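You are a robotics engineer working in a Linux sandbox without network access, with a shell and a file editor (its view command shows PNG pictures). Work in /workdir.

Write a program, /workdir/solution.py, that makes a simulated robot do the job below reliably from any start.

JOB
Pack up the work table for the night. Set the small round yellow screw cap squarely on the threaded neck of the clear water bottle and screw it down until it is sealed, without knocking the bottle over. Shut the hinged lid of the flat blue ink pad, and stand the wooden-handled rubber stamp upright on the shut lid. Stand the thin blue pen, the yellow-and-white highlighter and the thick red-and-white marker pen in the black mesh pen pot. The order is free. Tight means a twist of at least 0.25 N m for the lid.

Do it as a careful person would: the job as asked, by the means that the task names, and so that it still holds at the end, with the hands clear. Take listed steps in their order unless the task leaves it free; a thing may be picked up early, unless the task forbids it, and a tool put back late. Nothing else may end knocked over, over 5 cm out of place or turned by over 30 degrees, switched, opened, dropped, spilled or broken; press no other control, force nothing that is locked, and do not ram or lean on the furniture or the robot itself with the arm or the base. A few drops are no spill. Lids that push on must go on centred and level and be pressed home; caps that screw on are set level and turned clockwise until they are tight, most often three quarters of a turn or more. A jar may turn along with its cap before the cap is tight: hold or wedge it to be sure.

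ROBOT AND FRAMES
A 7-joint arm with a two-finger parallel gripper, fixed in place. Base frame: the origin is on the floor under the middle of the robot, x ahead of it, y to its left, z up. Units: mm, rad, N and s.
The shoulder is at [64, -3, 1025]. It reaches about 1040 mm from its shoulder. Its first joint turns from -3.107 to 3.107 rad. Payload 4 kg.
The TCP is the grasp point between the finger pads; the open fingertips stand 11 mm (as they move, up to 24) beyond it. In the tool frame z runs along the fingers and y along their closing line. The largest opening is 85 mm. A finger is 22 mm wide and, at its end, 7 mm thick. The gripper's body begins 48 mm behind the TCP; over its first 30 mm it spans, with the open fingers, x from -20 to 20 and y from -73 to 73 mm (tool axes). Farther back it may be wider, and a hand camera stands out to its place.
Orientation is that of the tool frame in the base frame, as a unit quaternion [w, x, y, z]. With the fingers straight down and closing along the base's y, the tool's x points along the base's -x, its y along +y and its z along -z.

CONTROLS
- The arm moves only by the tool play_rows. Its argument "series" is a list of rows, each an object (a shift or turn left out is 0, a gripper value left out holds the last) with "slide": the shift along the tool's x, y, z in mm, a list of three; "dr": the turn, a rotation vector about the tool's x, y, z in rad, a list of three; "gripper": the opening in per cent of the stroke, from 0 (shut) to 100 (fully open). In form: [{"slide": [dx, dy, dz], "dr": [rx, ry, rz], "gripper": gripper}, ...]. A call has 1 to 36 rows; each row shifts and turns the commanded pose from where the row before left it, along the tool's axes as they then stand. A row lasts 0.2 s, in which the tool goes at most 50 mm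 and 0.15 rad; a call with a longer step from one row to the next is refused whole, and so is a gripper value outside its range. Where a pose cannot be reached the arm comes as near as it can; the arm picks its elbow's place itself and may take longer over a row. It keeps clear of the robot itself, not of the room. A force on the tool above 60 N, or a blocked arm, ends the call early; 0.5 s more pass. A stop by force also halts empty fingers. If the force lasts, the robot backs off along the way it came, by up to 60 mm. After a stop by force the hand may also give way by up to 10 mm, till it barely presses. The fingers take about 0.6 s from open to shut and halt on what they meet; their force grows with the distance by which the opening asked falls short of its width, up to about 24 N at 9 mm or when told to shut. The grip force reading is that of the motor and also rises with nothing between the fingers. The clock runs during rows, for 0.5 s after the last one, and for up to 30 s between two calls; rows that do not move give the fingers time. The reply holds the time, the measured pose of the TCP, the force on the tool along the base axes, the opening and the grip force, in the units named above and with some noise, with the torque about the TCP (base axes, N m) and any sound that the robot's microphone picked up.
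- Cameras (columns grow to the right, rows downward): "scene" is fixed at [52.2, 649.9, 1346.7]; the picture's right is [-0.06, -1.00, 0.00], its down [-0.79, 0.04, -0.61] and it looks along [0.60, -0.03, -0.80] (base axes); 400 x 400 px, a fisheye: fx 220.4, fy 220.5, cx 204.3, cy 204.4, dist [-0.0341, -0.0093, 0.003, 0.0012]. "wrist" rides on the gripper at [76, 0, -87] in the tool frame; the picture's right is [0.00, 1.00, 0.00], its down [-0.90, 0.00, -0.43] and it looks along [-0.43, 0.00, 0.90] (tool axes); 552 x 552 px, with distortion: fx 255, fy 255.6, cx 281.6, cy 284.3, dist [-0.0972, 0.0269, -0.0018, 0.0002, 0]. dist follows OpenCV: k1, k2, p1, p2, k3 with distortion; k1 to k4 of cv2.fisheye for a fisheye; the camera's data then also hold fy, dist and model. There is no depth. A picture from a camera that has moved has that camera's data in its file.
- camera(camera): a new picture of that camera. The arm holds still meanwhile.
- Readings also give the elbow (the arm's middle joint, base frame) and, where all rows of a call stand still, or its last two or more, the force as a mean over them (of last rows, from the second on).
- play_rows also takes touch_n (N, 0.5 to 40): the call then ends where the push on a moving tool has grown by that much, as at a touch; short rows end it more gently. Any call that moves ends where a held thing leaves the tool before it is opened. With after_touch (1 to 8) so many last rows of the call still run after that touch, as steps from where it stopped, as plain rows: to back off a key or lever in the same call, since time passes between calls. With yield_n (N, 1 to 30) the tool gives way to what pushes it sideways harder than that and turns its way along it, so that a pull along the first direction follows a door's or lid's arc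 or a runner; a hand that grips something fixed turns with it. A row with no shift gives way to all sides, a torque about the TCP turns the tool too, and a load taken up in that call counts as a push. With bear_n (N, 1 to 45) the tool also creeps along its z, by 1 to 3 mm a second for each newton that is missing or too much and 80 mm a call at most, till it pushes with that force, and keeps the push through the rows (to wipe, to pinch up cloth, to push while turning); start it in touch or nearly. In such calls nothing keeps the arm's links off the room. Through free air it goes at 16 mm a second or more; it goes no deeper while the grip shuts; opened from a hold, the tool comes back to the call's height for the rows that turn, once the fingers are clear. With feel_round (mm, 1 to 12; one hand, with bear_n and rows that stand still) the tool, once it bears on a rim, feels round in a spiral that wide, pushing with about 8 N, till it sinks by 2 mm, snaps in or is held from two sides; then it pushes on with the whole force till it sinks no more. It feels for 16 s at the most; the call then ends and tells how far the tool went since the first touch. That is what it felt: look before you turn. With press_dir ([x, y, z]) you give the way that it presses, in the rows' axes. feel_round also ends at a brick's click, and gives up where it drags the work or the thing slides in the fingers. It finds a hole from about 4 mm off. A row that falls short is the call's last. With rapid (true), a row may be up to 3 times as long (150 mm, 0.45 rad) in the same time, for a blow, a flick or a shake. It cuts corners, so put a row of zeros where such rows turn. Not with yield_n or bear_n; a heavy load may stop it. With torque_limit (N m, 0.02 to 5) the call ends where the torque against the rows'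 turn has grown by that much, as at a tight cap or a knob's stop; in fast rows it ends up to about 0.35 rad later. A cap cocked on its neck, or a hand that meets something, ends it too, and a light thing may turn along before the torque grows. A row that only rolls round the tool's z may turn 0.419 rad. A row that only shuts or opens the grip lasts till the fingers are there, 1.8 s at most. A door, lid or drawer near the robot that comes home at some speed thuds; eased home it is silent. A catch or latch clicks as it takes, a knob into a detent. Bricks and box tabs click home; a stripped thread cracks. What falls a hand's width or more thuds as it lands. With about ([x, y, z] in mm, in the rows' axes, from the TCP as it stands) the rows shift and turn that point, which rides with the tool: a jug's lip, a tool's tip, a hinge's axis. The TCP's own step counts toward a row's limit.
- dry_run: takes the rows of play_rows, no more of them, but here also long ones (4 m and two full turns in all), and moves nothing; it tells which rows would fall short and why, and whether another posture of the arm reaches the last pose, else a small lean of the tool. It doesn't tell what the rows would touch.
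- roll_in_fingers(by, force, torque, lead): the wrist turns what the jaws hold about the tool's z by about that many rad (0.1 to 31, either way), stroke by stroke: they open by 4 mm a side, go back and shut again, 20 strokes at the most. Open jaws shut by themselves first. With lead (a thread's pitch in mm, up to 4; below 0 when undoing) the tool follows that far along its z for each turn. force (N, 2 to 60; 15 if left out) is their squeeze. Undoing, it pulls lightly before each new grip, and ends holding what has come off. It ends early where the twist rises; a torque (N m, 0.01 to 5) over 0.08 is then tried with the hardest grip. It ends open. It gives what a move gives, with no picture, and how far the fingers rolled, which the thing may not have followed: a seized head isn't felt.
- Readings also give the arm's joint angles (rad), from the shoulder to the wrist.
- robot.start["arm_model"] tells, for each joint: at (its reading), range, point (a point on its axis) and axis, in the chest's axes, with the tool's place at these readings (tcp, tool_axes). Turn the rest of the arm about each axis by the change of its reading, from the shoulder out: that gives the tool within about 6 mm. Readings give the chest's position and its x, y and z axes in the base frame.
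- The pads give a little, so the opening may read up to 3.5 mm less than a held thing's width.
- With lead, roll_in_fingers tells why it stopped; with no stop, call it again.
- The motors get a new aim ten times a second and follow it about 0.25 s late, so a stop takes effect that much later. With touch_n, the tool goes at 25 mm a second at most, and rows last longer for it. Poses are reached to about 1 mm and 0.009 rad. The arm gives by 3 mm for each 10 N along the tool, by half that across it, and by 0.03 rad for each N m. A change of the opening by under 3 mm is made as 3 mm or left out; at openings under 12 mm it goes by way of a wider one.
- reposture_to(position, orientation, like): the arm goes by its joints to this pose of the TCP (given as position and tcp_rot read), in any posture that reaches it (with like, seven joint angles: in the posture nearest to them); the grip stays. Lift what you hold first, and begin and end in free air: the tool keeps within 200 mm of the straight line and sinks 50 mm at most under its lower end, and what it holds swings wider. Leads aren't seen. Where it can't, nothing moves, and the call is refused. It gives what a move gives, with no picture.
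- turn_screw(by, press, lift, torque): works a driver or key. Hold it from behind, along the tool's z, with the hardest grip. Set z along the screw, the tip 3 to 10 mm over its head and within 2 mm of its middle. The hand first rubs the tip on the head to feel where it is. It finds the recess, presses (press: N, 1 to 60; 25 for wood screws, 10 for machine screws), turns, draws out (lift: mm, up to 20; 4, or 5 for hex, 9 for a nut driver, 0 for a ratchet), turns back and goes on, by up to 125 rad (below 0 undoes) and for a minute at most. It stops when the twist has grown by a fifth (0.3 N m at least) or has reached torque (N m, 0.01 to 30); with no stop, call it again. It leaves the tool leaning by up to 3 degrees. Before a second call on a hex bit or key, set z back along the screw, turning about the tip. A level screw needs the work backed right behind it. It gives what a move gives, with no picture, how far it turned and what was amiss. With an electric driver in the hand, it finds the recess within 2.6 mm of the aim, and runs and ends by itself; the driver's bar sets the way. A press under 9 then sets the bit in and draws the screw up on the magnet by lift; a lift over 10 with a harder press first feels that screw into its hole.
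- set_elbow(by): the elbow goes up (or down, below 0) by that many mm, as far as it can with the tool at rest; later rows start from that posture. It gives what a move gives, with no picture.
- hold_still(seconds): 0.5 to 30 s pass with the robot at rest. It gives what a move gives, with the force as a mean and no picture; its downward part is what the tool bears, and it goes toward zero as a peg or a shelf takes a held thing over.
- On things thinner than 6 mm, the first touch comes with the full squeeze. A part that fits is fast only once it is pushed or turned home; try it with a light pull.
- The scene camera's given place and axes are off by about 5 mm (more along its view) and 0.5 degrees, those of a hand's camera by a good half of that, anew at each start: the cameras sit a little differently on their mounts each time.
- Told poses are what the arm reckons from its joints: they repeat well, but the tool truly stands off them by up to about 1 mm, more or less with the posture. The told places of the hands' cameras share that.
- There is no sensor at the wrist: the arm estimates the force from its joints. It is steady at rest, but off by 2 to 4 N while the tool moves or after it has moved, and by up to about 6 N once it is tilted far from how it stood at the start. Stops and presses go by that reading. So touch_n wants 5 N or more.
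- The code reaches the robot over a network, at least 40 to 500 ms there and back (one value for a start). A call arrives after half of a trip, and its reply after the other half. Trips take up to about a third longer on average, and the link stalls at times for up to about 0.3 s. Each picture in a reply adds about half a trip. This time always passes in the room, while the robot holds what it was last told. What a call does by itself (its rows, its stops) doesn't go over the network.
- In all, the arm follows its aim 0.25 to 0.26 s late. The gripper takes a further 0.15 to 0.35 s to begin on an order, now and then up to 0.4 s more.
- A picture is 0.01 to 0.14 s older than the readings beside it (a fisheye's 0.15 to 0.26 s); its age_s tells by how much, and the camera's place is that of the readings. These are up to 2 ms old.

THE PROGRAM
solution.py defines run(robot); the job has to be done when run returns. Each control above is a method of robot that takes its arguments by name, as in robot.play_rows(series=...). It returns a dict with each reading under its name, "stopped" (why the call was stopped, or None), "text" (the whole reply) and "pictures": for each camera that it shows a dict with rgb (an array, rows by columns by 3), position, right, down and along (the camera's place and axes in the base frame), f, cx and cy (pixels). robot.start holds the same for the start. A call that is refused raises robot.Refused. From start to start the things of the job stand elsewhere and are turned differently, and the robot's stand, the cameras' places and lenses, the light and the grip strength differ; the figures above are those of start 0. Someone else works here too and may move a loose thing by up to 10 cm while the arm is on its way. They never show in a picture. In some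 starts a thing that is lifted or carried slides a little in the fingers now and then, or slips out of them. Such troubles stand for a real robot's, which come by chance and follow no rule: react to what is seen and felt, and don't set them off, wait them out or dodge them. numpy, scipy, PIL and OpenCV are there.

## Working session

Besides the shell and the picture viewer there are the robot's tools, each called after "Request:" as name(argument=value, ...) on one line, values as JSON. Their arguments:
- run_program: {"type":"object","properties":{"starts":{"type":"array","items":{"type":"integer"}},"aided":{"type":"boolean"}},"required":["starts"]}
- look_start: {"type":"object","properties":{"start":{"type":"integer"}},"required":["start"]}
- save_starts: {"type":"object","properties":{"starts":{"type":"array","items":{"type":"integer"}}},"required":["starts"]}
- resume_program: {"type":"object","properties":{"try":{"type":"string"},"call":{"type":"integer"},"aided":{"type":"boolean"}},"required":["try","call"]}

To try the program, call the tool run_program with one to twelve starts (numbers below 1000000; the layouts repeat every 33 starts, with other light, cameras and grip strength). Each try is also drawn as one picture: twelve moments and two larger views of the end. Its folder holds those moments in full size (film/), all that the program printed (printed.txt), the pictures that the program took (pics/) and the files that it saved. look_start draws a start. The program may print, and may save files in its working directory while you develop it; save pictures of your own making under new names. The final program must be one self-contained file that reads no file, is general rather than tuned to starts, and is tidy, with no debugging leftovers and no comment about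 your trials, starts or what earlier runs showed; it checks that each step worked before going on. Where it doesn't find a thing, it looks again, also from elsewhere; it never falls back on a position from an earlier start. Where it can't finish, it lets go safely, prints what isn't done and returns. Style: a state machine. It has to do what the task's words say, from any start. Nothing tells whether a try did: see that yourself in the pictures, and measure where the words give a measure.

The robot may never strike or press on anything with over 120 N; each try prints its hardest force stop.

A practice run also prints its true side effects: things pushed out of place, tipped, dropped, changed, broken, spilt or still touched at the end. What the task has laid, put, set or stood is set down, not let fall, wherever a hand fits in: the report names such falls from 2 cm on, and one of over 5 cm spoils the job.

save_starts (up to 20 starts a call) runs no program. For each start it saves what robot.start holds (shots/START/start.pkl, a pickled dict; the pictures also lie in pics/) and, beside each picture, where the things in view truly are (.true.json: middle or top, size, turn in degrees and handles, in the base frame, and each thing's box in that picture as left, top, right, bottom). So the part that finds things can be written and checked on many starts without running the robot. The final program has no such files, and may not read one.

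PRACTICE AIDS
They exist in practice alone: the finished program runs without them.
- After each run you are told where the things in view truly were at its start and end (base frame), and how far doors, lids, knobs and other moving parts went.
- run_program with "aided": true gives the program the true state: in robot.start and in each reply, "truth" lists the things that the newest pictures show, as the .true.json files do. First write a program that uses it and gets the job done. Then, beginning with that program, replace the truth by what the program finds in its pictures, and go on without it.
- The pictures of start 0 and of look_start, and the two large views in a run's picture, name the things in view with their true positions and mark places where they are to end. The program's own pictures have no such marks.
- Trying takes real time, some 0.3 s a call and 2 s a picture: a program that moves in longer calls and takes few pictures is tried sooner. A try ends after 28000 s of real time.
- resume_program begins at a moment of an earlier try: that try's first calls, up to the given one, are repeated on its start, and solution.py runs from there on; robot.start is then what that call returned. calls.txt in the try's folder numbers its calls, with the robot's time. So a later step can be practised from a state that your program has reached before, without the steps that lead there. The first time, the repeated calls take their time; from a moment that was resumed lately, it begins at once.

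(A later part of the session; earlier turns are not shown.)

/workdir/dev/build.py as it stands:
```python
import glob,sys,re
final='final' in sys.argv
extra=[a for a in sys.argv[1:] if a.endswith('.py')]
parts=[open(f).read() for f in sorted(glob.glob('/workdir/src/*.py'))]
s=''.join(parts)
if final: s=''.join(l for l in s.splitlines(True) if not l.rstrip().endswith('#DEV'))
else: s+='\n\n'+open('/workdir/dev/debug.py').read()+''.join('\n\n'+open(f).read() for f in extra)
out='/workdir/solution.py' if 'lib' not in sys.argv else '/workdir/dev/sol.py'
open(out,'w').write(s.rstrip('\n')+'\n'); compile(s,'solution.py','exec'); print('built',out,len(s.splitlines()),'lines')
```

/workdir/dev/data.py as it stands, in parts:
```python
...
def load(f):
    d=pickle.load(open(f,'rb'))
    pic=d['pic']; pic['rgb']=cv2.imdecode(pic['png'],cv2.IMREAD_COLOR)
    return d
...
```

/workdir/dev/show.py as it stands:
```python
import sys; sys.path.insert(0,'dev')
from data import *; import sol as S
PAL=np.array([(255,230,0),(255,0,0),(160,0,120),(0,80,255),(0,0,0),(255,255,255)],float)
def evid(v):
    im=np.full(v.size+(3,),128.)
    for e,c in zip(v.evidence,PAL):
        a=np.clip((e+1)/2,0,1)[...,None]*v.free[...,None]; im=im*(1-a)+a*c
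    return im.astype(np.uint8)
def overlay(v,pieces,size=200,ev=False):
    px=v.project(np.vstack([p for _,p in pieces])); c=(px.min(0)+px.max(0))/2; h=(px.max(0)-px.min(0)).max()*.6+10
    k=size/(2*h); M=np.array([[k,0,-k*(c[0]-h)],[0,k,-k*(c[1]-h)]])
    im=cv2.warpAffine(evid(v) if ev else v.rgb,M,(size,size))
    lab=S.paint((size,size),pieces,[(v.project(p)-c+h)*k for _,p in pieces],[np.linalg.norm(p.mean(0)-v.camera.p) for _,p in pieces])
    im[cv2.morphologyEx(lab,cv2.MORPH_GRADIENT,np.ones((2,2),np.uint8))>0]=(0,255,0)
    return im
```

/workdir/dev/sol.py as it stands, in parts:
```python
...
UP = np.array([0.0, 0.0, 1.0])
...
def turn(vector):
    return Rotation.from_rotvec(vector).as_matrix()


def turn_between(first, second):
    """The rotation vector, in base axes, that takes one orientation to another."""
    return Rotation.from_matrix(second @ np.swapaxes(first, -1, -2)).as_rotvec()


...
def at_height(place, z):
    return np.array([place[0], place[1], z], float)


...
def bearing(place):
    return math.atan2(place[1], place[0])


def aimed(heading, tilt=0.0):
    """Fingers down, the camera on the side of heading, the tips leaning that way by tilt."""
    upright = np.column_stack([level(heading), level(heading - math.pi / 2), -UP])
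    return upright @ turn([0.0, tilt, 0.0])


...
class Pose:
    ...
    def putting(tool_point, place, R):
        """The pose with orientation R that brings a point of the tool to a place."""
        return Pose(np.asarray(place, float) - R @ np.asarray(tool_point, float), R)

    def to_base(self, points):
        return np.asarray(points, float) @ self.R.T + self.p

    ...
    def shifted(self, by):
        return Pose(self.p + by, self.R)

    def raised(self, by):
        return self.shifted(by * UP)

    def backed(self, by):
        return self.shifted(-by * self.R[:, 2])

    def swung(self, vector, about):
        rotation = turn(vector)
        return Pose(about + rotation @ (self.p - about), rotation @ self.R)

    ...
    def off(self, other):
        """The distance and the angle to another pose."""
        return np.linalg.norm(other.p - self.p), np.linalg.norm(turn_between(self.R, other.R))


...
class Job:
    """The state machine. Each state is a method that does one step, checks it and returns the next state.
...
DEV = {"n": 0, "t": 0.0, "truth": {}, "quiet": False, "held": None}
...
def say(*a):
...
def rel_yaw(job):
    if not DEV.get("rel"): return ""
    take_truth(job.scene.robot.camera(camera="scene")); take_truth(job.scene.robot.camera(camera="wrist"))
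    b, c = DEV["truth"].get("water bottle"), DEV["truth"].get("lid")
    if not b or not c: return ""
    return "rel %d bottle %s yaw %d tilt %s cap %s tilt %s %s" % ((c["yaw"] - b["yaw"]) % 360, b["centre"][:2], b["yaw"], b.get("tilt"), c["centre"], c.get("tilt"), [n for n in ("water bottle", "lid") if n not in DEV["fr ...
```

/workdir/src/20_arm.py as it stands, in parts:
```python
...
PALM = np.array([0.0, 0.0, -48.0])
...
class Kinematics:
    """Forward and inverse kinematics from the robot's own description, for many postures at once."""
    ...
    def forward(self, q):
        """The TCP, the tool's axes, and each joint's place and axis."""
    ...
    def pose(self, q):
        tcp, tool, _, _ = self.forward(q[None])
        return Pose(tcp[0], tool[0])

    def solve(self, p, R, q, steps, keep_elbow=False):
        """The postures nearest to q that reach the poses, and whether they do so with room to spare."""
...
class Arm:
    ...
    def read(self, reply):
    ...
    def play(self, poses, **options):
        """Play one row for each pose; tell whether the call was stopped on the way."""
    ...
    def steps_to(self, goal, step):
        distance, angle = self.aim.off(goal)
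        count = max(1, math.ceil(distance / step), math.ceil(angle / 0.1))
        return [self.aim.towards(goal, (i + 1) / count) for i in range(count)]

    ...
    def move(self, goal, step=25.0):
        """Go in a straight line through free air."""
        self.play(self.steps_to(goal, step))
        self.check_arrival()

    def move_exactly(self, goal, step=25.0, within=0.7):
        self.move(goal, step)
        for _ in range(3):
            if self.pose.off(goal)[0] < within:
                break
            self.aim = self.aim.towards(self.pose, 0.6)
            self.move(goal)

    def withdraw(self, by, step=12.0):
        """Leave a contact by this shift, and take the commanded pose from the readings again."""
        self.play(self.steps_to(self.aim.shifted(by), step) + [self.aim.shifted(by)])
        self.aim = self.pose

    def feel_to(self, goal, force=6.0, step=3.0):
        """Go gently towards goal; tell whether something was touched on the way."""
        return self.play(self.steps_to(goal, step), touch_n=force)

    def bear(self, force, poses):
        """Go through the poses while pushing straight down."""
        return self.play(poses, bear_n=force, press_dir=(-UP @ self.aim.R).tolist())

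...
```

Request:
resume_program(try="024_start12", call=72, aided=true)

```text
start 12: the program ran to its end; ended at 151 s after 29 calls; force stops 0; side effects: water/cap is still touched; picture: runs/025_start12/film.png
truly, at the start (base frame, mm): water bottle middle [784.0, 201.0, 886.0], turned -150.0 degrees; ink pad lid middle [469.0, 429.0, 822.0], turned to 110.0 degrees (shut 0.0, open 180.0); rubber stamp middle [650.0, 206.0, 817.0], turned 128.0 degrees; ink pad middle [520.0, 444.0, 786.0], turned 106.0 degrees; pen middle [474.0, 6.0, 785.0], turned 110.0 degrees; pen pot middle [714.0, 88.0, 829.0], turned 19.0 degrees; highlighter middle [590.0, -97.0, 788.0], turned 0.0 degrees; marker pen middle [491.0, -151.0, 789.0], turned 0.0 degrees; marker pen cap middle [492.0, -99.0, 789.0], turned 0.0 degrees; highlighter cap middle [591.0, -50.0, 788.0], turned 0.0 degrees
truly, at the end (base frame, mm): water bottle middle [785.0, 201.0, 887.0], turned -150.0 degrees; ink pad lid middle [469.0, 429.0, 822.0], turned to 110.0 degrees (shut 0.0, open 180.0); rubber stamp middle [650.0, 206.0, 817.0], turned 128.0 degrees; ink pad middle [520.0, 444.0, 786.0], turned 106.0 degrees; pen middle [474.0, 6.0, 785.0], turned 110.0 degrees; pen pot middle [714.0, 88.0, 829.0], turned 19.0 degrees; highlighter middle [590.0, -97.0, 788.0], turned 0.0 degrees; marker pen middle [491.0, -151.0, 789.0], turned 0.0 degrees; lid middle [785.0, 201.0, 993.0], turned -52.0 degrees; sponge middle [975.0, 235.0, 796.0]; poetry book cover middle [780.0, 416.0, 811.0], turned to -0.0 degrees (shut 0.0, open 180.0); book middle [780.0, 412.0, 795.0], turned -90.0 degrees; book label middle [932.0, 400.0, 780.0], turned -90.0 degrees; paste tub lid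 middle [1015.0, 370.0, 826.0], turned -90.0 degrees; pencil middle [965.0, 60.0, 784.0], turned -81.0 degrees; paste tub middle [1015.0, 370.0, 804.0], turned -90.0 degrees
truly, parts that move: ink pad lid turns from 0 (shut) to 180 (open) degrees: 110 at the start, 110 to 110 on the way, 110 at the end; poetry book cover turns from 0 (shut) to 180 (open) degrees: -0 at the start, -0 to -0 on the way, -0 at the end; middle table drawer slides from 0 (shut) to 330 (open) mm: 0 at the start, 0 to 0 on the way, 0 at the end; left table drawer slides from 0 (shut) to 330 (open) mm: 0 at the start, 0 to 0 on the way, 0 at the end; desk fan vanes turns from 0 (shut) to 180 (open) degrees: -0 at the start, -0 to -0 on the way, -0 at the end
```

```bash
cd /workdir && cat runs/025_start12/log.txt | cut -c1-220
```

```text
[140] start [785.3,200.1,994.5] [0.09,1.05,-0.44,0.57,0.17,1.18,0.52] [-0.2,1.2,1.9] rel 98 bottle [785.0, 200.0] yaw -150 tilt 0 cap [785.0, 200.0, 992.0] tilt 0 []
[141] 10 meas [0.33,0.23,-0.21] aim [0.,0.,0.] turn [-0.03,-0.44,-0.08] [-0.12,0.88,5.21] [-0.21,0.23,0.23] rel 98 bottle [785.0, 200.0] yaw -150 tilt 0 cap [785.0, 200
[142] 10 meas [-0.01,0.1,-0.28] aim [-0.26,-0.18,0.] turn [-0.21,-0.51,-0.12] [1.4,1.2,8.5] [-0.22,0.38,0.25] rel 98 bottle [785.0, 200.0] yaw -150 tilt 0 cap [785.0, 200
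[143] 20 meas [0.02,0.13,-0.49] aim [-0.26,-0.27,0.] turn [-0.24,-0.95,-0.19] [-0.4,1.,13.1] [-0.38,0.49,0.17] rel 98 bottle [785.0, 200.0] yaw -150 tilt 0 cap [785.0, 200
[144] 20 meas [0.08,0.11,-0.56] aim [-0.27,-0.37,0.] turn [-0.42,-1.02,-0.23] [-0.6,1.2,17.2] [-0.42,0.5,0.19] rel 98 bottle [785.0, 200.0] yaw -150 tilt 0 cap [785.0, 200
[146] 30 meas [0.42,0.21,-0.99] aim [-0.34,-0.46,0.] turn [-0.43,-1.5,-0.23] [-1.6,1.3,23.3] [-0.58,0.64,0.17] rel 98 bottle [785.0, 200.0] yaw -150 tilt 0 cap [785.0, 200
[147] 30 meas [0.17,0.22,-1.02] aim [-0.67,-0.63,0.] turn [-0.51,-1.69,-0.55] [-0.9,0.8,28.5] [-0.66,0.81,0.21] rel 98 bottle [785.0, 200.0] yaw -150 tilt 0 cap [785.0, 200
[148] 35 meas [0.35,0.24,-1.1] aim [-0.81,-0.81,0.] turn [-0.45,-1.93,-0.31] [-3.,1.9,32.] [-0.88,0.76,0.03] rel 98 bottle [785.0, 200.0] yaw -150 tilt 0 cap [785.0, 200
[149] 35 meas [0.25,0.14,-1.2] aim [-1.09,-1.,0.] turn [-0.45,-1.93,-0.31] [-2.5,1.7,34.] [-0.86,0.88,0.03] rel 98 bottle [785.0, 200.0] yaw -150 tilt 0 cap [785.0, 200
[150] STOPPED stopped in row 2: the arm was blocked (hand on something outside); the commanded pose is n
[150] 40 meas [0.86,-0.14,0.21] aim [0.86,-0.14,0.21] turn [-1.17,-1.13,-0.56] [0.3,0.6,4.] [-0.15,0.19,0.21] rel 98 bottle [785.0, 201.0] yaw -150 tilt 0 cap [785.0, 201
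```

```bash
cd /workdir && cat > dev/e7.py <<'EOF'
def run(robot):
    job=Job(robot); arm=job.arm; scene=job.scene; DEV["rel"]=1
    arm.opening=85.
    tilted=arm.pose.R[2,2]>-0.98
    point=PALM-(20*tilted,0,0); R0=arm.pose.R
    top=np.array([785.2,200.,994.5]) if tilted else np.array([453.6,8.2,997.])
    FORCE=35. if tilted else 45.
    span=0.9
    if not tilted:
        R0=aimed(bearing(R0[:,0])-1.0)
    arm.move(Pose.putting(point,top,R0).backed(70))
    for n in range(8 if tilted else 6):
        want=Pose.putting(point,top,R0)
        arm.move_exactly(want.raised(12.0))
        arm.feel_to(arm.aim.raised(-22.0), step=1.5)
        say("touch",arm.pose.to_base(point)-top,arm.q)
        tw=[];errs=[]
        for force,angle in [(s*FORCE,0.) for s in (.4,.7,1,1)]+[(FORCE,0.15)]*6:
            shift=0.8*(top-arm.pose.to_base(point))*(1,1,0)
            lean=0.8*turn_between(arm.pose.R,want.R)*(1,1,0)
            c=arm.aim.to_base(point)
            arm.bear(force,[arm.aim.swung(s*(lean-angle*UP),c).shifted(s*shift) for s in (.5,1.)])
            want=want.swung(-angle*UP,top)
            if arm.stopped: break
            if angle: tw.append((arm.torque - np.cross(arm.pose.R @ point, arm.force) / 1000.0)[2])
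            errs.append(np.r_[(arm.pose.to_base(point)-top)[:2],100*turn_between(want.R,arm.pose.R)[:2]])
        errs=np.array(errs)
        say("  err",errs[3],errs[-1],"max",np.abs(errs).max(0),"F",arm.force)
        say("  twist",np.mean(tw) if tw else 0,np.array(tw),rel_yaw(job))
        now=arm.pose.to_base(point)
        free=Pose.putting(point,at_height(now,arm.aim.to_base(point)[2]+0.3*FORCE),want.R)
        arm.play(arm.steps_to(free,3.0)); arm.withdraw(12*UP,5.0)
        say("  after",arm.pose.to_base(point)-top,rel_yaw(job))
        top=at_height(now,top[2])
EOF
python3 dev/build.py dev/e7.py
```

```text
built /workdir/solution.py 1853 lines
```

Request:
resume_program(try="024_start1", call=69, aided=true)

```text
start 1: the program ran to its end; ended at 265 s after 113 calls; force stops 0; side effects: water/cap is still touched; picture: runs/026_start1/film.png
truly, at the start (base frame, mm): water bottle middle [455.0, 8.0, 886.0], turned 70.0 degrees; ink pad lid middle [545.0, 455.0, 822.0], turned to 110.0 degrees (shut 0.0, open 180.0); rubber stamp middle [691.0, 267.0, 817.0], turned -96.0 degrees; ink pad middle [496.0, 477.0, 786.0], turned -114.0 degrees; pen middle [582.0, 78.0, 785.0], turned 177.0 degrees; pen pot middle [757.0, 2.0, 829.0], turned 97.0 degrees; highlighter middle [590.0, -97.0, 788.0], turned 0.0 degrees; marker pen middle [491.0, -151.0, 789.0], turned 0.0 degrees; marker pen cap middle [492.0, -99.0, 789.0], turned 0.0 degrees; lid middle [560.0, 200.0, 786.0], turned -90.0 degrees
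truly, at the end (base frame, mm): water bottle middle [458.0, 26.0, 887.0], turned 177.0 degrees; ink pad lid middle [545.0, 455.0, 822.0], turned to 110.0 degrees (shut 0.0, open 180.0); rubber stamp middle [691.0, 267.0, 817.0], turned -96.0 degrees; ink pad middle [496.0, 477.0, 786.0], turned -114.0 degrees; pen middle [582.0, 78.0, 785.0], turned 177.0 degrees; pen pot middle [757.0, 2.0, 829.0], turned 97.0 degrees; highlighter middle [590.0, -97.0, 788.0], turned 0.0 degrees; marker pen middle [491.0, -151.0, 789.0], turned 0.0 degrees; lid middle [457.0, 26.0, 990.0], turned -123.0 degrees; marker pen cap middle [492.0, -99.0, 789.0], turned 0.0 degrees; highlighter cap middle [591.0, -50.0, 788.0], turned 0.0 degrees; middle table drawer middle [598.0, -25.0, 657.0], slid to 0.0 (shut 0.0, open 330.0); kitchen scale middle [780.0, -170.0, 789.0], turned -90.0 degrees
truly, parts that move: ink pad lid turns from 0 (shut) to 180 (open) degrees: 110 at the start, 110 to 110 on the way, 110 at the end; poetry book cover turns from 0 (shut) to 180 (open) degrees: -0 at the start, -0 to -0 on the way, -0 at the end; middle table drawer slides from 0 (shut) to 330 (open) mm: 0 at the start, 0 to 0 on the way, 0 at the end; left table drawer slides from 0 (shut) to 330 (open) mm: 0 at the start, 0 to 0 on the way, 0 at the end; kitchen scale tare button slides from 0 (shut) to 2 (open) mm: -0 at the start, -0 to -0 on the way, -0 at the end
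```

Request:
resume_program(try="024_start12", call=67, aided=true)

```text
start 12: the program ran to its end; ended at 245 s after 115 calls; force stops 0; side effects: none; picture: runs/027_start12/film.png
truly, at the start (base frame, mm): water bottle middle [784.0, 201.0, 886.0], turned -150.0 degrees; ink pad lid middle [469.0, 429.0, 822.0], turned to 110.0 degrees (shut 0.0, open 180.0); rubber stamp middle [650.0, 206.0, 817.0], turned 128.0 degrees; ink pad middle [520.0, 444.0, 786.0], turned 106.0 degrees; pen middle [474.0, 6.0, 785.0], turned 110.0 degrees; pen pot middle [714.0, 88.0, 829.0], turned 19.0 degrees; highlighter middle [590.0, -97.0, 788.0], turned 0.0 degrees; marker pen middle [491.0, -151.0, 789.0], turned 0.0 degrees; marker pen cap middle [492.0, -99.0, 789.0], turned 0.0 degrees; highlighter cap middle [591.0, -50.0, 788.0], turned 0.0 degrees
truly, at the end (base frame, mm): water bottle middle [785.0, 200.0, 886.0], turned -150.0 degrees; ink pad lid middle [469.0, 429.0, 822.0], turned to 110.0 degrees (shut 0.0, open 180.0); rubber stamp middle [650.0, 206.0, 817.0], turned 128.0 degrees; ink pad middle [520.0, 444.0, 786.0], turned 106.0 degrees; pen middle [474.0, 6.0, 785.0], turned 110.0 degrees; pen pot middle [714.0, 88.0, 829.0], turned 19.0 degrees; highlighter middle [590.0, -97.0, 788.0], turned 0.0 degrees; marker pen middle [491.0, -151.0, 789.0], turned 0.0 degrees; lid middle [785.0, 200.0, 992.0], turned -138.0 degrees; sponge middle [975.0, 235.0, 796.0]; poetry book cover middle [780.0, 416.0, 811.0], turned to -0.0 degrees (shut 0.0, open 180.0); book middle [780.0, 412.0, 795.0], turned -90.0 degrees; paste tub lid middle [1015.0, 370.0, 826.0], turned -90.0 degrees; book label middle [932.0, 400.0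, 780.0], turned -90.0 degrees; pencil middle [965.0, 60.0, 784.0], turned -81.0 degrees; paste tub middle [1015.0, 370.0, 804.0], turned -90.0 degrees
truly, parts that move: ink pad lid turns from 0 (shut) to 180 (open) degrees: 110 at the start, 110 to 110 on the way, 110 at the end; poetry book cover turns from 0 (shut) to 180 (open) degrees: -0 at the start, -0 to -0 on the way, -0 at the end; middle table drawer slides from 0 (shut) to 330 (open) mm: 0 at the start, 0 to 0 on the way, 0 at the end; left table drawer slides from 0 (shut) to 330 (open) mm: 0 at the start, 0 to 0 on the way, 0 at the end; desk fan vanes turns from 0 (shut) to 180 (open) degrees: -0 at the start, -0 to -0 on the way, -0 at the end
```

```bash
cd /workdir && cat runs/026_start1/log.txt runs/027_start12/log.txt | cut -c1-200
```

```text
[142] touch [-0.36,-0.27,-0.1] [-0.14,0.32,-0.2,1.82,0.07,1.02,0.37]
[153]   err [0.62,-0.16,0.14,-0.58] [1.85,1.76,0.5,-0.52] max [1.85,1.76,0.61,1.69] F [-2.,1.5,44.5]
[153]   twist 0.15 [0.11,0.03,0.03,0.12,0.27,0.32] rel 73 bottle [456.0, 10.0] yaw 57 tilt 0 cap [456.0, 10.0, 990.0] tilt 0 []
[157]   after [2.13,1.91,-0.5] rel 74 bottle [456.0, 10.0] yaw 56 tilt 0 cap [456.0, 10.0, 990.0] tilt 0 []
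[165] touch [0.09,-0.55,-0.4] [-0.11,0.32,-0.17,1.81,0.06,1.01,0.38]
[176]   err [0.25,-0.25,-0.01,-0.82] [-2.19,-1.13,0.35,-0.28] max [3.17,2.52,0.8,1.54] F [-1.3,-5.5,45.2]
[176]   twist 0.16 [0.28,0.18,0.05,0.15,0.09,0.21] rel 73 bottle [454.0, 7.0] yaw 6 tilt 1 cap [454.0, 9.0, 990.0] tilt 1 []
[179]   after [-2.07,-0.14,1.6] rel 73 bottle [453.0, 5.0] yaw 6 tilt 0 cap [453.0, 5.0, 990.0] tilt 0 []
[186] touch [0.41,-0.52,-0.4] [-0.08,0.31,-0.13,1.82,0.05,1.01,0.38]
[196]   err [0.53,-0.5,-0.06,-0.63] [-1.61,2.13,0.5,-0.52] max [2.12,2.13,0.93,1.26] F [-3.8,-1.6,44.8]
[196]   twist 0.31 [0.2,0.46,0.28,0.37,0.26,0.26] rel 63 bottle [448.0, 9.0] yaw -34 tilt 0 cap [448.0, 9.0, 990.0] tilt 0 []
[200]   after [-2.1,1.43,0.4] rel 62 bottle [448.0, 10.0] yaw -34 tilt 0 cap [448.0, 10.0, 990.0] tilt 0 []
[206] touch [0.53,0.63,-0.6] [-0.05,0.31,-0.1,1.83,0.04,1.01,0.39]
[218]   err [0.73,0.44,-0.21,-0.87] [0.01,1.75,0.39,-0.09] max [2.28,2.84,1.,1.45] F [-6.4,-0.3,44.2]
[218]   twist 0.21 [0.31,0.34,0.22,0.18,0.12,0.11] rel 62 bottle [444.0, 16.0] yaw -84 tilt 1 cap [447.0, 15.0, 990.0] tilt 1 []
[221]   after [-0.34,1.56,1.4] rel 62 bottle [442.0, 17.0] yaw -84 tilt 0 cap [442.0, 17.0, 990.0] tilt 0 []
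[228] touch [0.13,-0.04,-0.4] [-0.03,0.31,-0.07,1.83,0.03,1.,0.39]
[239]   err [0.93,-0.04,-0.15,-0.24] [-0.12,1.04,0.52,0.5] max [2.93,2.1,1.1,1.02] F [-3.8,-0.4,45.1]
[239]   twist 0.25 [0.15,0.25,0.27,0.3,0.11,0.39] rel 59 bottle [446.0, 25.0] yaw -131 tilt 1 cap [448.0, 24.0, 990.0] tilt 1 []
[243]   after [-0.45,0.94,-0.3] rel 59 bottle [445.0, 26.0] yaw -131 tilt 0 cap [445.0, 26.0, 990.0] tilt 0 []
[250] touch [0.69,-0.17,-0.4] [-0.01,0.31,-0.05,1.83,0.01,1.,0.41]
[261]   err [0.68,-0.12,0.14,-0.58] [1.53,-1.96,0.24,0.15] max [1.53,1.96,1.15,0.84] F [2.7,-1.1,44.8]
[261]   twist 0.13 [0.13,0.13,-0.01,0.14,0.25,0.12] rel 59 bottle [458.0, 26.0] yaw 178 tilt 0 cap [458.0, 26.0, 990.0] tilt 0 []
[264]   after [0.62,-2.19,-0.7] rel 60 bottle [458.0, 26.0] yaw 177 tilt 0 cap [457.0, 26.0, 990.0] tilt 0 []
[140] touch [0.52,0.33,-0.25] [0.09,1.05,-0.44,0.56,0.17,1.18,0.52]
[146] STOPPED stopped in row 2: the arm was blocked (hand on something outside); the commanded pose is n
[146]   err [0.14,0.36,-0.31,-0.77] [0.39,0.43,0.15,-0.21] max [0.4,0.44,0.49,0.84] F [0.6,1.2,2.7]
[146]   twist 0.21 [0.21] rel 81 bottle [785.0, 200.0] yaw -150 tilt 0 cap [785.0, 201.0, 992.0] tilt 0 []
[149]   after [1.,0.2,20.4] rel 81 bottle [785.0, 200.0] yaw -150 tilt 0 cap [785.0, 200.0, 992.0] tilt 0 []
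[153] touch [-0.3,0.34,-0.45] [0.1,1.05,-0.42,0.55,0.14,1.19,0.53]
[159] STOPPED stopped in row 2: the arm was blocked (hand on something outside); the commanded pose is n
[159]   err [0.58,0.28,-0.23,0.16] [0.13,0.25,-0.28,0.11] max [0.73,0.63,0.3,0.91] F [-0.2,1.9,3.2]
[159]   twist 0.19 [0.19] rel 64 bottle [785.0, 200.0] yaw -150 tilt 0 cap [786.0, 201.0, 992.0] tilt 0 []
[162]   after [1.5,-0.2,20.3] rel 64 bottle [785.0, 200.0] yaw -150 tilt 0 cap [785.0, 200.0, 992.0] tilt 0 []
[167] touch [-0.47,0.82,-0.59] [0.1,1.04,-0.39,0.57,0.12,1.17,0.53]
[172] STOPPED stopped in row 2: the arm was blocked (hand on something outside); the commanded pose is n
[172]   err [-0.51,0.73,0.13,-0.74] [-0.51,0.73,0.13,-0.74] max [0.51,1.06,0.41,1.09] F [-0.2,0.3,4.3]
[172]   twist 0 [] rel 55 bottle [785.0, 201.0] yaw -150 tilt 0 cap [786.0, 201.0, 992.0] tilt 0 []
[175]   after [1.6,0.4,20.3] rel 55 bottle [785.0, 200.0] yaw -150 tilt 0 cap [785.0, 200.0, 992.0] tilt 0 []
[180] touch [0.44,0.13,-0.68] [0.11,1.06,-0.38,0.53,0.1,1.19,0.54]
[185] STOPPED stopped in row 2: the arm was blocked (hand on something outside); the commanded pose is n
[185]   err [0.64,0.19,0.1,-1.01] [0.64,0.19,0.1,-1.01] max [0.65,0.2,0.12,1.01] F [0.4,0.9,3.4]
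[185]   twist 0 [] rel 47 bottle [785.0, 200.0] yaw -150 tilt 0 cap [785.0, 201.0, 992.0] tilt 0 []
[188]   after [1.2,-0.7,19.7] rel 47 bottle [785.0, 200.0] yaw -150 tilt 0 cap [785.0, 200.0, 992.0] tilt 0 []
[195] touch [0.69,0.15,-0.75] [0.11,1.06,-0.37,0.53,0.09,1.19,0.55]
[201] STOPPED stopped in row 2: the arm was blocked (hand on something outside); the commanded pose is n
[201]   err [0.26,0.23,-0.27,-0.75] [0.26,0.23,-0.27,-0.75] max [0.38,0.24,0.64,0.75] F [0.3,-0.2,3.]
[201]   twist 0 [] rel 38 bottle [785.0, 200.0] yaw -150 tilt 0 cap [785.0, 201.0, 992.0] tilt 0 []
[203]   after [0.8,-1.,19.6] rel 38 bottle [785.0, 200.0] yaw -150 tilt 0 cap [785.0, 200.0, 992.0] tilt 0 []
[208] touch [0.4,0.27,-0.75] [0.12,1.06,-0.35,0.52,0.08,1.2,0.56]
[214] STOPPED stopped in row 2: the arm was blocked (hand on something outside); the commanded pose is n
[214]   err [0.14,0.36,0.05,-0.4] [0.14,0.36,0.05,-0.4] max [0.29,0.36,0.38,1.] F [0.1,1.,3.5]
[214]   twist 0 [] rel 29 bottle [785.0, 201.0] yaw -150 tilt 0 cap [786.0, 201.0, 992.0] tilt 1 []
[217]   after [1.5,-0.1,19.7] rel 29 bottle [785.0, 200.0] yaw -150 tilt 0 cap [785.0, 200.0, 992.0] tilt 0 []
[222] touch [0.29,-0.37,-1.32] [0.12,1.07,-0.34,0.51,0.06,1.2,0.56]
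[227] STOPPED stopped in row 2: the arm was blocked (hand on something outside); the commanded pose is n
[227]   err [0.53,0.31,-0.37,0.27] [0.53,0.31,-0.37,0.27] max [0.53,0.31,0.37,0.84] F [0.6,0.1,3.]
[227]   twist 0 [] rel 21 bottle [785.0, 201.0] yaw -150 tilt 0 cap [786.0, 201.0, 992.0] tilt 0 []
[230]   after [2.,-1.2,19.4] rel 21 bottle [785.0, 200.0] yaw -150 tilt 0 cap [785.0, 200.0, 992.0] tilt 0 []
[236] touch [-0.25,-0.13,-1.23] [0.12,1.07,-0.33,0.49,0.05,1.22,0.56]
[242] STOPPED stopped in row 2: the arm was blocked (hand on something outside); the commanded pose is n
[242]   err [0.63,0.04,-0.01,0.26] [0.63,0.04,-0.01,0.26] max [0.63,0.21,0.39,0.98] F [1.1,0.4,3.4]
[242]   twist 0 [] rel 12 bottle [785.0, 201.0] yaw -150 tilt 1 cap [786.0, 202.0, 992.0] tilt 1 []
[244]   after [1.3,-0.2,19.6] rel 12 bottle [785.0, 200.0] yaw -150 tilt 0 cap [785.0, 200.0, 992.0] tilt 0 []
```

```bash
cd /workdir && cat > dev/e8.py <<'EOF'
def run(robot):
    job=Job(robot); arm=job.arm; scene=job.scene; DEV["rel"]=1
    K=Kinematics(pickle.loads(bytes.fromhex(MODEL)))
    tilted=arm.pose.R[2,2]>-0.98
    point=PALM-(20*tilted,0,0); top=arm.pose.to_base(point); R0=arm.pose.R
    for k in range(24):
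        shift=0.6*(top-arm.pose.to_base(point))*(1,1,0)-2.0*UP
        before=arm.aim.shifted(shift)
        arm.play([arm.aim.shifted(shift/2),before,before,before])
        q,_=K.solve(before.p[None],before.R[None],arm.q[None],8)
        say("lag",arm.pose.p-before.p,"turn",turn_between(before.R,arm.pose.R)*100,"dq",(arm.q-q[0])*100,"F",arm.force)
        if arm.stopped or arm.force[2]>52: break
EOF
python3 - <<'EOF'
import pickle
s=pickle.load(open('/workdir/shots/12/start.pkl','rb'))
m={k:s[k] for k in ("arm_model","chest axes","chest position")}
open('/workdir/dev/e8.py','a').write('MODEL=%r\n'%pickle.dumps(m).hex())
EOF
python3 dev/build.py dev/e8.py
```

```text
built /workdir/solution.py 1832 lines
```

Request:
resume_program(try="024_start12", call=72, aided=true)

```text
start 12: the program ran to its end; ended at 166 s after 19 calls; force stops 0; side effects: water/cap is still touched; picture: runs/028_start12/film.png
truly, at the start (base frame, mm): water bottle middle [784.0, 201.0, 886.0], turned -150.0 degrees; ink pad lid middle [469.0, 429.0, 822.0], turned to 110.0 degrees (shut 0.0, open 180.0); rubber stamp middle [650.0, 206.0, 817.0], turned 128.0 degrees; ink pad middle [520.0, 444.0, 786.0], turned 106.0 degrees; pen middle [474.0, 6.0, 785.0], turned 110.0 degrees; pen pot middle [714.0, 88.0, 829.0], turned 19.0 degrees; highlighter middle [590.0, -97.0, 788.0], turned 0.0 degrees; marker pen middle [491.0, -151.0, 789.0], turned 0.0 degrees; marker pen cap middle [492.0, -99.0, 789.0], turned 0.0 degrees; highlighter cap middle [591.0, -50.0, 788.0], turned 0.0 degrees
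truly, at the end (base frame, mm): water bottle middle [785.0, 201.0, 887.0], turned -150.0 degrees; ink pad lid middle [469.0, 429.0, 822.0], turned to 110.0 degrees (shut 0.0, open 180.0); rubber stamp middle [650.0, 206.0, 817.0], turned 128.0 degrees; ink pad middle [520.0, 444.0, 786.0], turned 106.0 degrees; pen middle [474.0, 6.0, 785.0], turned 110.0 degrees; pen pot middle [714.0, 88.0, 829.0], turned 19.0 degrees; highlighter middle [590.0, -97.0, 788.0], turned 0.0 degrees; marker pen middle [491.0, -151.0, 789.0], turned 0.0 degrees; lid middle [785.0, 201.0, 993.0], turned -52.0 degrees; sponge middle [975.0, 235.0, 796.0]; poetry book cover middle [780.0, 416.0, 811.0], turned to -0.0 degrees (shut 0.0, open 180.0); book middle [780.0, 412.0, 795.0], turned -90.0 degrees; book label middle [932.0, 400.0, 780.0], turned -90.0 degrees; paste tub lid middle [1015.0, 370.0, 826.0], turned -90.0 degrees; pencil middle [965.0, 60.0, 784.0], turned -81.0 degrees; paste tub middle [1015.0, 370.0, 804.0], turned -90.0 degrees
truly, parts that move: ink pad lid turns from 0 (shut) to 180 (open) degrees: 110 at the start, 110 to 110 on the way, 110 at the end; poetry book cover turns from 0 (shut) to 180 (open) degrees: -0 at the start, -0 to -0 on the way, -0 at the end
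```

```bash
cd /workdir && cat $(ls -d runs/*_start12 | tail -1)/log.txt | cut -c1-200
```

```text
[141] lag [0.,0.,1.9] turn [-0.18,-0.08,-0.04] dq [0.15,-0.2,0.09,-0.1,0.1,0.22,-0.13] F [0.43,1.41,3.3]
[143] lag [0.08,0.04,3.9] turn [-0.28,-0.33,-0.1] dq [0.25,-0.45,0.08,-0.36,0.11,0.51,-0.16] F [0.15,1.27,5.35]
[144] lag [0.05,0.12,5.8] turn [-0.28,-0.33,-0.1] dq [0.14,-0.5,0.2,-0.52,0.18,0.69,-0.21] F [-0.48,1.08,7.34]
[145] lag [0.33,0.19,7.8] turn [-0.39,-0.59,-0.16] dq [0.44,-0.55,0.18,-1.07,0.19,1.06,-0.24] F [-0.84,0.62,9.1]
[147] lag [0.22,0.3,9.7] turn [-0.21,-0.51,-0.12] dq [0.4,-0.79,0.32,-1.61,0.26,1.58,-0.41] F [0.6,1.1,10.3]
[148] lag [0.6,0.3,11.6] turn [-0.31,-0.77,-0.18] dq [0.69,-0.85,0.3,-1.95,0.27,1.96,-0.45] F [-1.1,0.7,13.2]
[149] lag [0.5,0.2,13.5] turn [-0.31,-0.77,-0.18] dq [0.6,-0.95,0.37,-2.43,0.3,2.41,-0.46] F [1.,1.2,15.3]
[151] lag [0.6,0.2,15.5] turn [-0.31,-0.77,-0.18] dq [0.68,-1.03,0.36,-2.74,0.29,2.76,-0.47] F [0.7,1.1,17.3]
[152] lag [0.6,0.1,17.4] turn [-0.49,-0.84,-0.22] dq [0.76,-1.09,0.36,-2.98,0.27,3.24,-0.48] F [0.2,1.,19.2]
[154] lag [0.8,0.2,19.4] turn [-0.42,-1.02,-0.23] dq [0.85,-1.36,0.34,-3.31,0.28,3.61,-0.5] F [-0.2,0.9,21.]
[155] lag [0.8,0.2,21.4] turn [-0.52,-1.28,-0.29] dq [0.91,-1.41,0.44,-3.64,0.36,3.78,-0.55] F [-0.6,0.8,22.9]
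[156] lag [0.9,0.2,23.3] turn [-0.52,-1.28,-0.29] dq [1.,-1.51,0.45,-4.02,0.33,4.22,-0.67] F [-1.1,0.6,24.7]
[158] lag [1.,0.2,25.3] turn [-0.4,-1.44,-0.49] dq [1.08,-1.78,0.43,-4.34,0.33,4.59,-0.7] F [-1.7,0.5,26.6]
[159] lag [1.3,0.3,27.3] turn [-0.4,-1.44,-0.49] dq [1.17,-1.86,0.43,-4.85,0.32,4.94,-0.72] F [-1.9,0.3,28.3]
[160] lag [1.3,0.2,29.3] turn [-0.61,-1.57,-0.27] dq [1.27,-1.9,0.42,-5.24,0.31,5.34,-0.73] F [-1.1,0.7,29.5]
[162] lag [1.6,0.2,31.3] turn [-0.61,-1.57,-0.27] dq [1.33,-2.15,0.51,-5.58,0.4,5.82,-0.78] F [-1.,0.4,31.5]
[163] lag [1.7,0.2,33.3] turn [-0.35,-1.68,-0.25] dq [1.41,-2.2,0.51,-6.05,0.38,6.22,-0.78] F [-0.4,-0.2,33.4]
[164] lag [2.,0.2,35.3] turn [-0.53,-1.75,-0.29] dq [1.49,-2.26,0.5,-6.4,0.37,6.6,-0.78] F [-1.,-0.4,35.2]
[166] STOPPED stopped in row 4: the arm was blocked (hand on something outside); the commanded pose is n
[166] lag [2.3,1.1,38.] turn [-0.88,-1.43,-0.37] dq [2.13,-2.08,0.8,-8.38,0.55,8.61,-1.06] F [-2.,-0.7,37.2]
```

```bash
cd /workdir && python3 - <<'EOF'
s=open('/workdir/dev/e8.py').read()
s=s.replace('''    point=PALM-(20*tilted,0,0); top=arm.pose.to_base(point); R0=arm.pose.R
''','''    point=PALM-(20*tilted,0,0); top=np.array([785.2,200.,994.5]) if tilted else np.array([454.5,8.2,997.])
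    R0=aimed(0.3,0.7) if tilted else aimed(bearing(arm.pose.R[:,0]))
    want=Pose.putting(point,top,R0)
    arm.move(want.backed(70)); arm.move_exactly(want.raised(12.0)); arm.feel_to(arm.aim.raised(-22.0), step=1.5)
    say("touch",arm.pose.to_base(point)-top,arm.q)
''').replace("-2.0*UP","-3.0*UP")
open('/workdir/dev/e8.py','w').write(s)
EOF
python3 dev/build.py dev/e8.py
```

```text
built /workdir/solution.py 1836 lines
```

Request:
resume_program(try="024_start12", call=67)

```text
start 12: the program ran to its end; ended at 156 s after 15 calls; force stops 0; side effects: water/cap is still touched; picture: runs/029_start12/film.png
truly, at the start (base frame, mm): water bottle middle [784.0, 201.0, 886.0], turned -150.0 degrees; ink pad lid middle [469.0, 429.0, 822.0], turned to 110.0 degrees (shut 0.0, open 180.0); rubber stamp middle [650.0, 206.0, 817.0], turned 128.0 degrees; ink pad middle [520.0, 444.0, 786.0], turned 106.0 degrees; pen middle [474.0, 6.0, 785.0], turned 110.0 degrees; pen pot middle [714.0, 88.0, 829.0], turned 19.0 degrees; highlighter middle [590.0, -97.0, 788.0], turned 0.0 degrees; marker pen middle [491.0, -151.0, 789.0], turned 0.0 degrees; marker pen cap middle [492.0, -99.0, 789.0], turned 0.0 degrees; highlighter cap middle [591.0, -50.0, 788.0], turned 0.0 degrees
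truly, at the end (base frame, mm): water bottle middle [785.0, 201.0, 887.0], turned -150.0 degrees; ink pad lid middle [469.0, 429.0, 822.0], turned to 110.0 degrees (shut 0.0, open 180.0); rubber stamp middle [650.0, 206.0, 817.0], turned 128.0 degrees; ink pad middle [520.0, 444.0, 786.0], turned 106.0 degrees; pen middle [474.0, 6.0, 785.0], turned 110.0 degrees; pen pot middle [714.0, 88.0, 829.0], turned 19.0 degrees; highlighter middle [590.0, -97.0, 788.0], turned 0.0 degrees; marker pen middle [491.0, -151.0, 789.0], turned 0.0 degrees; lid middle [786.0, 201.0, 993.0], turned -52.0 degrees; sponge middle [975.0, 235.0, 796.0]; poetry book cover middle [780.0, 416.0, 811.0], turned to -0.0 degrees (shut 0.0, open 180.0); book middle [780.0, 412.0, 795.0], turned -90.0 degrees; pencil middle [965.0, 60.0, 784.0], turned -81.0 degrees; paste tub lid middle [1015.0, 370.0, 826.0], turned -90.0 degrees; book label middle [932.0, 400.0, 780.0], turned -90.0 degrees; paste tub middle [1015.0, 370.0, 804.0], turned -90.0 degrees
truly, parts that move: ink pad lid turns from 0 (shut) to 180 (open) degrees: 110 at the start, 110 to 110 on the way, 110 at the end; poetry book cover turns from 0 (shut) to 180 (open) degrees: -0 at the start, -0 to -0 on the way, -0 at the end; desk fan vanes turns from 0 (shut) to 180 (open) degrees: -0 at the start, -0 to -0 on the way, -0 at the end
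```

Request:
resume_program(try="024_start1", call=69)

```text
start 1: the program ran to its end; ended at 155 s after 13 calls; force stops 0; side effects: water/cap is still touched; picture: runs/030_start1/film.png
truly, at the start (base frame, mm): water bottle middle [455.0, 8.0, 886.0], turned 70.0 degrees; ink pad lid middle [545.0, 455.0, 822.0], turned to 110.0 degrees (shut 0.0, open 180.0); rubber stamp middle [691.0, 267.0, 817.0], turned -96.0 degrees; ink pad middle [496.0, 477.0, 786.0], turned -114.0 degrees; pen middle [582.0, 78.0, 785.0], turned 177.0 degrees; pen pot middle [757.0, 2.0, 829.0], turned 97.0 degrees; highlighter middle [590.0, -97.0, 788.0], turned 0.0 degrees; marker pen middle [491.0, -151.0, 789.0], turned 0.0 degrees; marker pen cap middle [492.0, -99.0, 789.0], turned 0.0 degrees; lid middle [560.0, 200.0, 786.0], turned -90.0 degrees
truly, at the end (base frame, mm): water bottle middle [455.0, 8.0, 887.0], turned 63.0 degrees; ink pad lid middle [545.0, 455.0, 822.0], turned to 110.0 degrees (shut 0.0, open 180.0); rubber stamp middle [691.0, 267.0, 817.0], turned -96.0 degrees; ink pad middle [496.0, 477.0, 786.0], turned -114.0 degrees; pen middle [582.0, 78.0, 785.0], turned 177.0 degrees; pen pot middle [757.0, 2.0, 829.0], turned 97.0 degrees; highlighter middle [590.0, -97.0, 788.0], turned 0.0 degrees; marker pen middle [491.0, -151.0, 789.0], turned 0.0 degrees; lid middle [455.0, 8.0, 991.0], turned -179.0 degrees; marker pen cap middle [492.0, -99.0, 789.0], turned 0.0 degrees; highlighter cap middle [591.0, -50.0, 788.0], turned 0.0 degrees; middle table drawer middle [598.0, -25.0, 657.0], slid to 0.0 (shut 0.0, open 330.0); kitchen scale tare button middle [694.0, -225.0, 799.0], slid to -0.0 (shut 0.0, open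 2.0); kitchen scale middle [780.0, -170.0, 789.0], turned -90.0 degrees
truly, parts that move: ink pad lid turns from 0 (shut) to 180 (open) degrees: 110 at the start, 110 to 110 on the way, 110 at the end; kitchen scale tare button slides from 0 (shut) to 2 (open) mm: -0 at the start, -0 to -0 on the way, -0 at the end; middle table drawer slides from 0 (shut) to 330 (open) mm: 0 at the start, 0 to 0 on the way, 0 at the end
```

```bash
cd /workdir && cat runs/029_start12/log.txt runs/030_start1/log.txt | cut -c1-200
```

```text
[139] touch [-0.06,-0.84,-2.08] [0.17,0.82,-0.2,1.11,0.22,0.52,-0.1]
[140] lag [0.06,-0.4,2.9] turn [0.,0.,0.] dq [0.01,-0.41,0.03,-0.41,-0.06,0.7,-0.08] F [1.92,0.22,4.85]
[142] lag [0.79,-0.24,6.] turn [-0.16,-0.21,-0.08] dq [0.06,-0.5,-0.17,-0.91,-0.12,1.31,0.1] F [0.37,0.45,7.94]
[143] lag [1.2,-0.38,9.] turn [-0.13,-0.4,-0.09] dq [-0.01,-0.68,-0.34,-1.44,-0.19,1.93,0.26] F [0.2,0.5,10.1]
[144] lag [1.6,-0.5,11.9] turn [-0.13,-0.4,-0.09] dq [-0.1,-0.88,-0.44,-2.04,-0.24,2.54,0.4] F [-0.2,-0.4,12.2]
[146] lag [1.9,-0.7,14.9] turn [0.14,-0.43,-0.18] dq [-0.16,-1.09,-0.55,-2.43,-0.22,3.14,0.64] F [-0.3,-0.6,14.6]
[147] lag [1.9,-1.1,17.7] turn [-0.16,-0.21,-0.08] dq [-0.28,-1.31,-0.78,-3.17,-0.42,4.32,0.77] F [0.7,-0.1,17.]
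[148] lag [2.7,-0.7,20.7] turn [-0.16,-0.21,-0.08] dq [-0.28,-1.39,-0.71,-3.71,-0.4,5.05,0.81] F [0.7,-0.4,19.9]
[150] lag [3.2,-0.5,23.7] turn [-0.09,-0.2,-0.26] dq [-0.33,-1.55,-0.86,-4.4,-0.51,5.7,0.9] F [0.1,-0.3,22.6]
[151] lag [3.4,-0.7,26.6] turn [0.07,-0.44,0.01] dq [-0.36,-1.93,-1.05,-4.76,-0.55,6.35,1.1] F [0.,-0.4,25.2]
[152] lag [3.6,-1.1,29.5] turn [0.07,-0.44,0.01] dq [-0.57,-2.17,-1.23,-5.07,-0.64,6.82,1.29] F [1.4,-0.2,27.2]
[154] lag [3.9,-1.1,32.6] turn [0.1,-0.62,-0.] dq [-0.7,-2.46,-1.44,-5.3,-0.72,7.35,1.47] F [1.2,-0.8,29.9]
[156] STOPPED stopped in row 4: the arm was blocked (hand on something outside); the commanded pose is n
[156] lag [5.2,-0.9,36.] turn [-0.32,0.4,0.11] dq [-0.7,-2.2,-1.9,-7.8,-1.,10.6,2.] F [0.4,-1.,32.7]
[141] touch [-0.19,0.16,-0.] [-0.24,0.34,-0.35,1.81,0.13,1.02,1.3]
[142] lag [0.38,0.09,2.9] turn [-0.03,-0.56,0.] dq [-0.09,-0.84,-0.18,0.01,-0.15,0.16,0.24] F [-3.12,-1.26,6.38]
[144] lag [0.61,0.4,6.] turn [0.08,-1.,0.] dq [-0.16,-1.24,-0.26,-0.34,-0.35,0.58,0.3] F [-3.7,-1.2,11.9]
[145] lag [1.52,0.59,8.8] turn [0.07,-1.28,0.28] dq [-0.21,-1.65,-0.34,-0.88,-0.46,1.1,0.45] F [-4.6,-1.1,17.4]
[146] lag [2.2,0.3,11.7] turn [-0.1,-1.69,0.28] dq [-0.4,-2.07,-0.36,-1.15,-0.66,1.57,0.6] F [-5.6,0.2,23.6]
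[148] lag [2.7,0.7,14.6] turn [-0.12,-1.98,0.13] dq [-0.33,-2.59,-0.5,-1.52,-0.82,2.15,0.57] F [-4.9,-0.7,28.8]
[150] lag [3.7,1.,17.6] turn [-0.28,-2.39,0.28] dq [-0.33,-2.94,-0.55,-2.16,-0.83,2.81,0.72] F [-5.7,-0.5,34.4]
[151] lag [3.8,1.,20.5] turn [-0.28,-2.39,0.28] dq [-0.53,-3.65,-0.64,-2.47,-1.01,3.41,1.02] F [-5.9,-0.2,38.7]
[152] lag [3.8,1.,23.3] turn [-0.32,-2.96,0.28] dq [-0.55,-4.13,-0.67,-2.77,-1.05,3.86,1.03] F [-6.6,0.3,44.9]
[154] lag [4.2,1.,26.3] turn [-0.47,-3.09,0.14] dq [-0.51,-4.57,-0.86,-3.07,-1.24,4.48,1.18] F [-6.9,0.2,50.6]
[155] lag [4.2,1.1,29.2] turn [-0.2,-3.39,0.14] dq [-0.75,-5.2,-0.91,-3.32,-1.49,5.02,1.39] F [-7.9,-0.1,56.2]
```

```bash
cd /workdir
cat > dev/t_stiff.py <<'EOF'
import sys,re; sys.path.insert(0,'dev')
from show import *
from scipy.optimize import least_squares
K=S.Kinematics(pickle.load(open('shots/12/start.pkl','rb')))
def nums(l): return [np.array(eval(x)) for x in re.findall(r'\[[-0-9.,]+,[-0-9.,]+\]',l)]
sets=[]
for run,q0,pt in (('028_start12',[0.09,1.05,-0.44,0.57,0.17,1.18,0.52],(-20,0,-48)),('029_start12',None,(-20,0,-48)),('030_start1',None,(0,0,-48))):
    L=open('runs/%s/log.txt'%run).read().split('\n')
    if q0 is None: q0=nums(L[0])[1]
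    rows=[]
    for l in L:
        if 'STOPPED' in l: break
        if ' lag ' in l: a=nums(l); rows.append(np.r_[a[0],a[1]/100,a[3]])
    sets.append((np.array(q0),np.array(pt,float),np.array(rows)))
def give(q,pt,F,k):
    tcp,tool,joints,axes=(a[0] for a in K.forward(q[None]))
    c=tcp+tool@pt
    tau=np.sum(axes*np.cross(c-joints,F),1)/1000
    dq=tau/np.array([k[0]]*4+[k[1]]*3)
    dp=(np.cross(axes,tcp-joints)*dq[:,None]).sum(0); dr=(axes*dq[:,None]).sum(0)
    dp+=tool@(np.array([k[3],k[3],k[2]])*(F@tool)); dr+=k[4]*np.cross(c-tcp,F)/1000
    return np.r_[dp,dr]
for free in ([0,1],[0,1,2,4]):
  def res(g,show=False):
    k=np.array([1000,200,.3,.15,.03]); k[free]*=np.exp(g[:len(free)]); out=[]
    for i,(q,pt,rows) in enumerate(sets):
        if i==2: pt=pt+np.r_[g[-2:],0]
        A=np.c_[rows[:,8],np.ones(len(rows))]; sl=np.linalg.lstsq(A[2:],rows[2:],rcond=None)[0][0]*40
        e=give(q,pt,sl[6:],k)-sl[:6]; out+=list(e*[1,1,2,300,300,300])
        if show: print('F',sl[6:].round(1),'meas',(sl[:6]*[1,1,1,100,100,100]).round(2),'err',(e*[1,1,1,100,100,100]).round(2))
    if show: print(k.round(3),g[-2:])
    return np.r_[out,g[-2:]/10]
  r=least_squares(res,np.zeros(len(free)+2)); res(r.x,True)
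EOF
python3 dev/t_stiff.py
```

```text
F [-1.8 -1.6 40. ] meas [ 2.410e+00  1.000e-02  4.199e+01 -3.700e-01 -2.010e+00 -3.400e-01] err [ 3.09 -0.47  0.5  -1.32  0.35 -0.16]
F [ 2.3 -1.1 40. ] meas [ 5.61 -1.04 46.73  0.38 -0.27  0.23] err [ 2.4   1.68 -0.46 -0.47 -0.07 -0.2 ]
F [-3.1  0.9 40. ] meas [ 2.79  0.69 21.3  -0.38 -2.16 -0.11] err [ 2.05  0.32 -0.69 -0.02 -0.03  0.19]
[9.40147e+02 7.53698e+02 3.00000e-01 1.50000e-01 3.00000e-02] [-0.99332822 -5.30837327]
F [-1.8 -1.6 40. ] meas [ 2.410e+00  1.000e-02  4.199e+01 -3.700e-01 -2.010e+00 -3.400e-01] err [ 2.44 -0.93  0.6  -0.92  0.07 -0.14]
F [ 2.3 -1.1 40. ] meas [ 5.61 -1.04 46.73  0.38 -0.27  0.23] err [ 1.37  1.39 -0.99 -0.3  -0.64 -0.23]
F [-3.1  0.9 40. ] meas [ 2.79  0.69 21.3  -0.38 -2.16 -0.11] err [ 1.91  0.27  0.35 -0.01  0.05  0.19]
[9.70596e+02 8.28360e+02 3.33000e-01 1.50000e-01 2.60000e-02] [-1.2517792 -5.6822857]
```

```bash
cd /workdir && python3 - <<'EOF'
m=[l for l in open('/workdir/dev/e8.py') if l.startswith('MODEL')][0]
open('/workdir/dev/e9.py','w').write('''
def give(K,q,point,force):
    tcp, tool, joints, axes = (part[0] for part in K.forward(q[None]))
    place = tcp + tool @ point
    bends = np.sum(axes * np.cross(place - joints, force), 1) / 9.3e5
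    return bends @ np.cross(axes, tcp - joints) + tool @ (np.array([.15,.15,.3]) * (force @ tool)), bends @ axes + 3e-5 * np.cross(place - tcp, force)
def run(robot):
    job=Job(robot); arm=job.arm; scene=job.scene; DEV["rel"]=1
    K=Kinematics(pickle.loads(bytes.fromhex(MODEL)))
    arm.opening=85.
    tilted=arm.pose.R[2,2]>-0.98
    point=PALM-(20*tilted,0,0); R0=arm.pose.R
    top=np.array([785.2,200.,994.5]) if tilted else np.array([453.6,8.2,997.])
    up,hold,down=(0.2,4,0.1) if tilted else (0.5,7,0.3)
    if not tilted: R0=aimed(bearing(R0[:,0])-0.5)
    arm.move(Pose.putting(point,top,R0).backed(70))
    for n in range(9 if tilted else 5):
        want=Pose.putting(point,top,R0)
        arm.move_exactly(want.raised(12.0))
        arm.feel_to(arm.aim.raised(-22.0), step=1.5)
        top[2]=arm.pose.to_base(point)[2]; want=Pose.putting(point,top,R0)
        say("touch",arm.pose.to_base(point)-top,top[2],arm.force)
        FORCE=min(50.,31.5/np.linalg.norm(give(K,arm.q,point,UP)[0]))
        def pressed(angle,force):
            w=want.swung(-angle*UP,top); s,r=give(K,arm.q,point,force*UP)
            return Pose(w.p-s,turn(-r)@w.R)
        tw=[];errs=[]
        arm.play([pressed(up*s,FORCE*s) for s in np.linspace(0,1,13)[1:]]); a=up
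        for k in range(hold):
            arm.play([pressed(a+0.08*s,FORCE) for s in (1,2)]); a+=0.16
            if arm.stopped: break
            tw.append((arm.torque - np.cross(arm.pose.R @ point, arm.force) / 1000.0)[2])
            errs.append(np.r_[(arm.pose.to_base(point)-top)[:2],100*turn_between(want.swung(-a*UP,top).R,arm.pose.R)])
        errs=np.array(errs)
        if tw: say("  F",FORCE,"err",errs[0],errs[-1],"F",arm.force,"lag",arm.pose.off(arm.aim)[0])
        say("  twist",np.mean(tw) if tw else 0,np.array(tw),rel_yaw(job))
        arm.play([pressed(a+down*s,FORCE*(1-s)) for s in np.linspace(0,1,9)[1:]])
        now=arm.pose.to_base(point)
        arm.withdraw(12*UP,5.0)
        say("  after",now-top,rel_yaw(job))
        top=at_height(now,top[2])
'''+m)
EOF
python3 dev/build.py dev/e9.py
```

```text
built /workdir/solution.py 1861 lines
```

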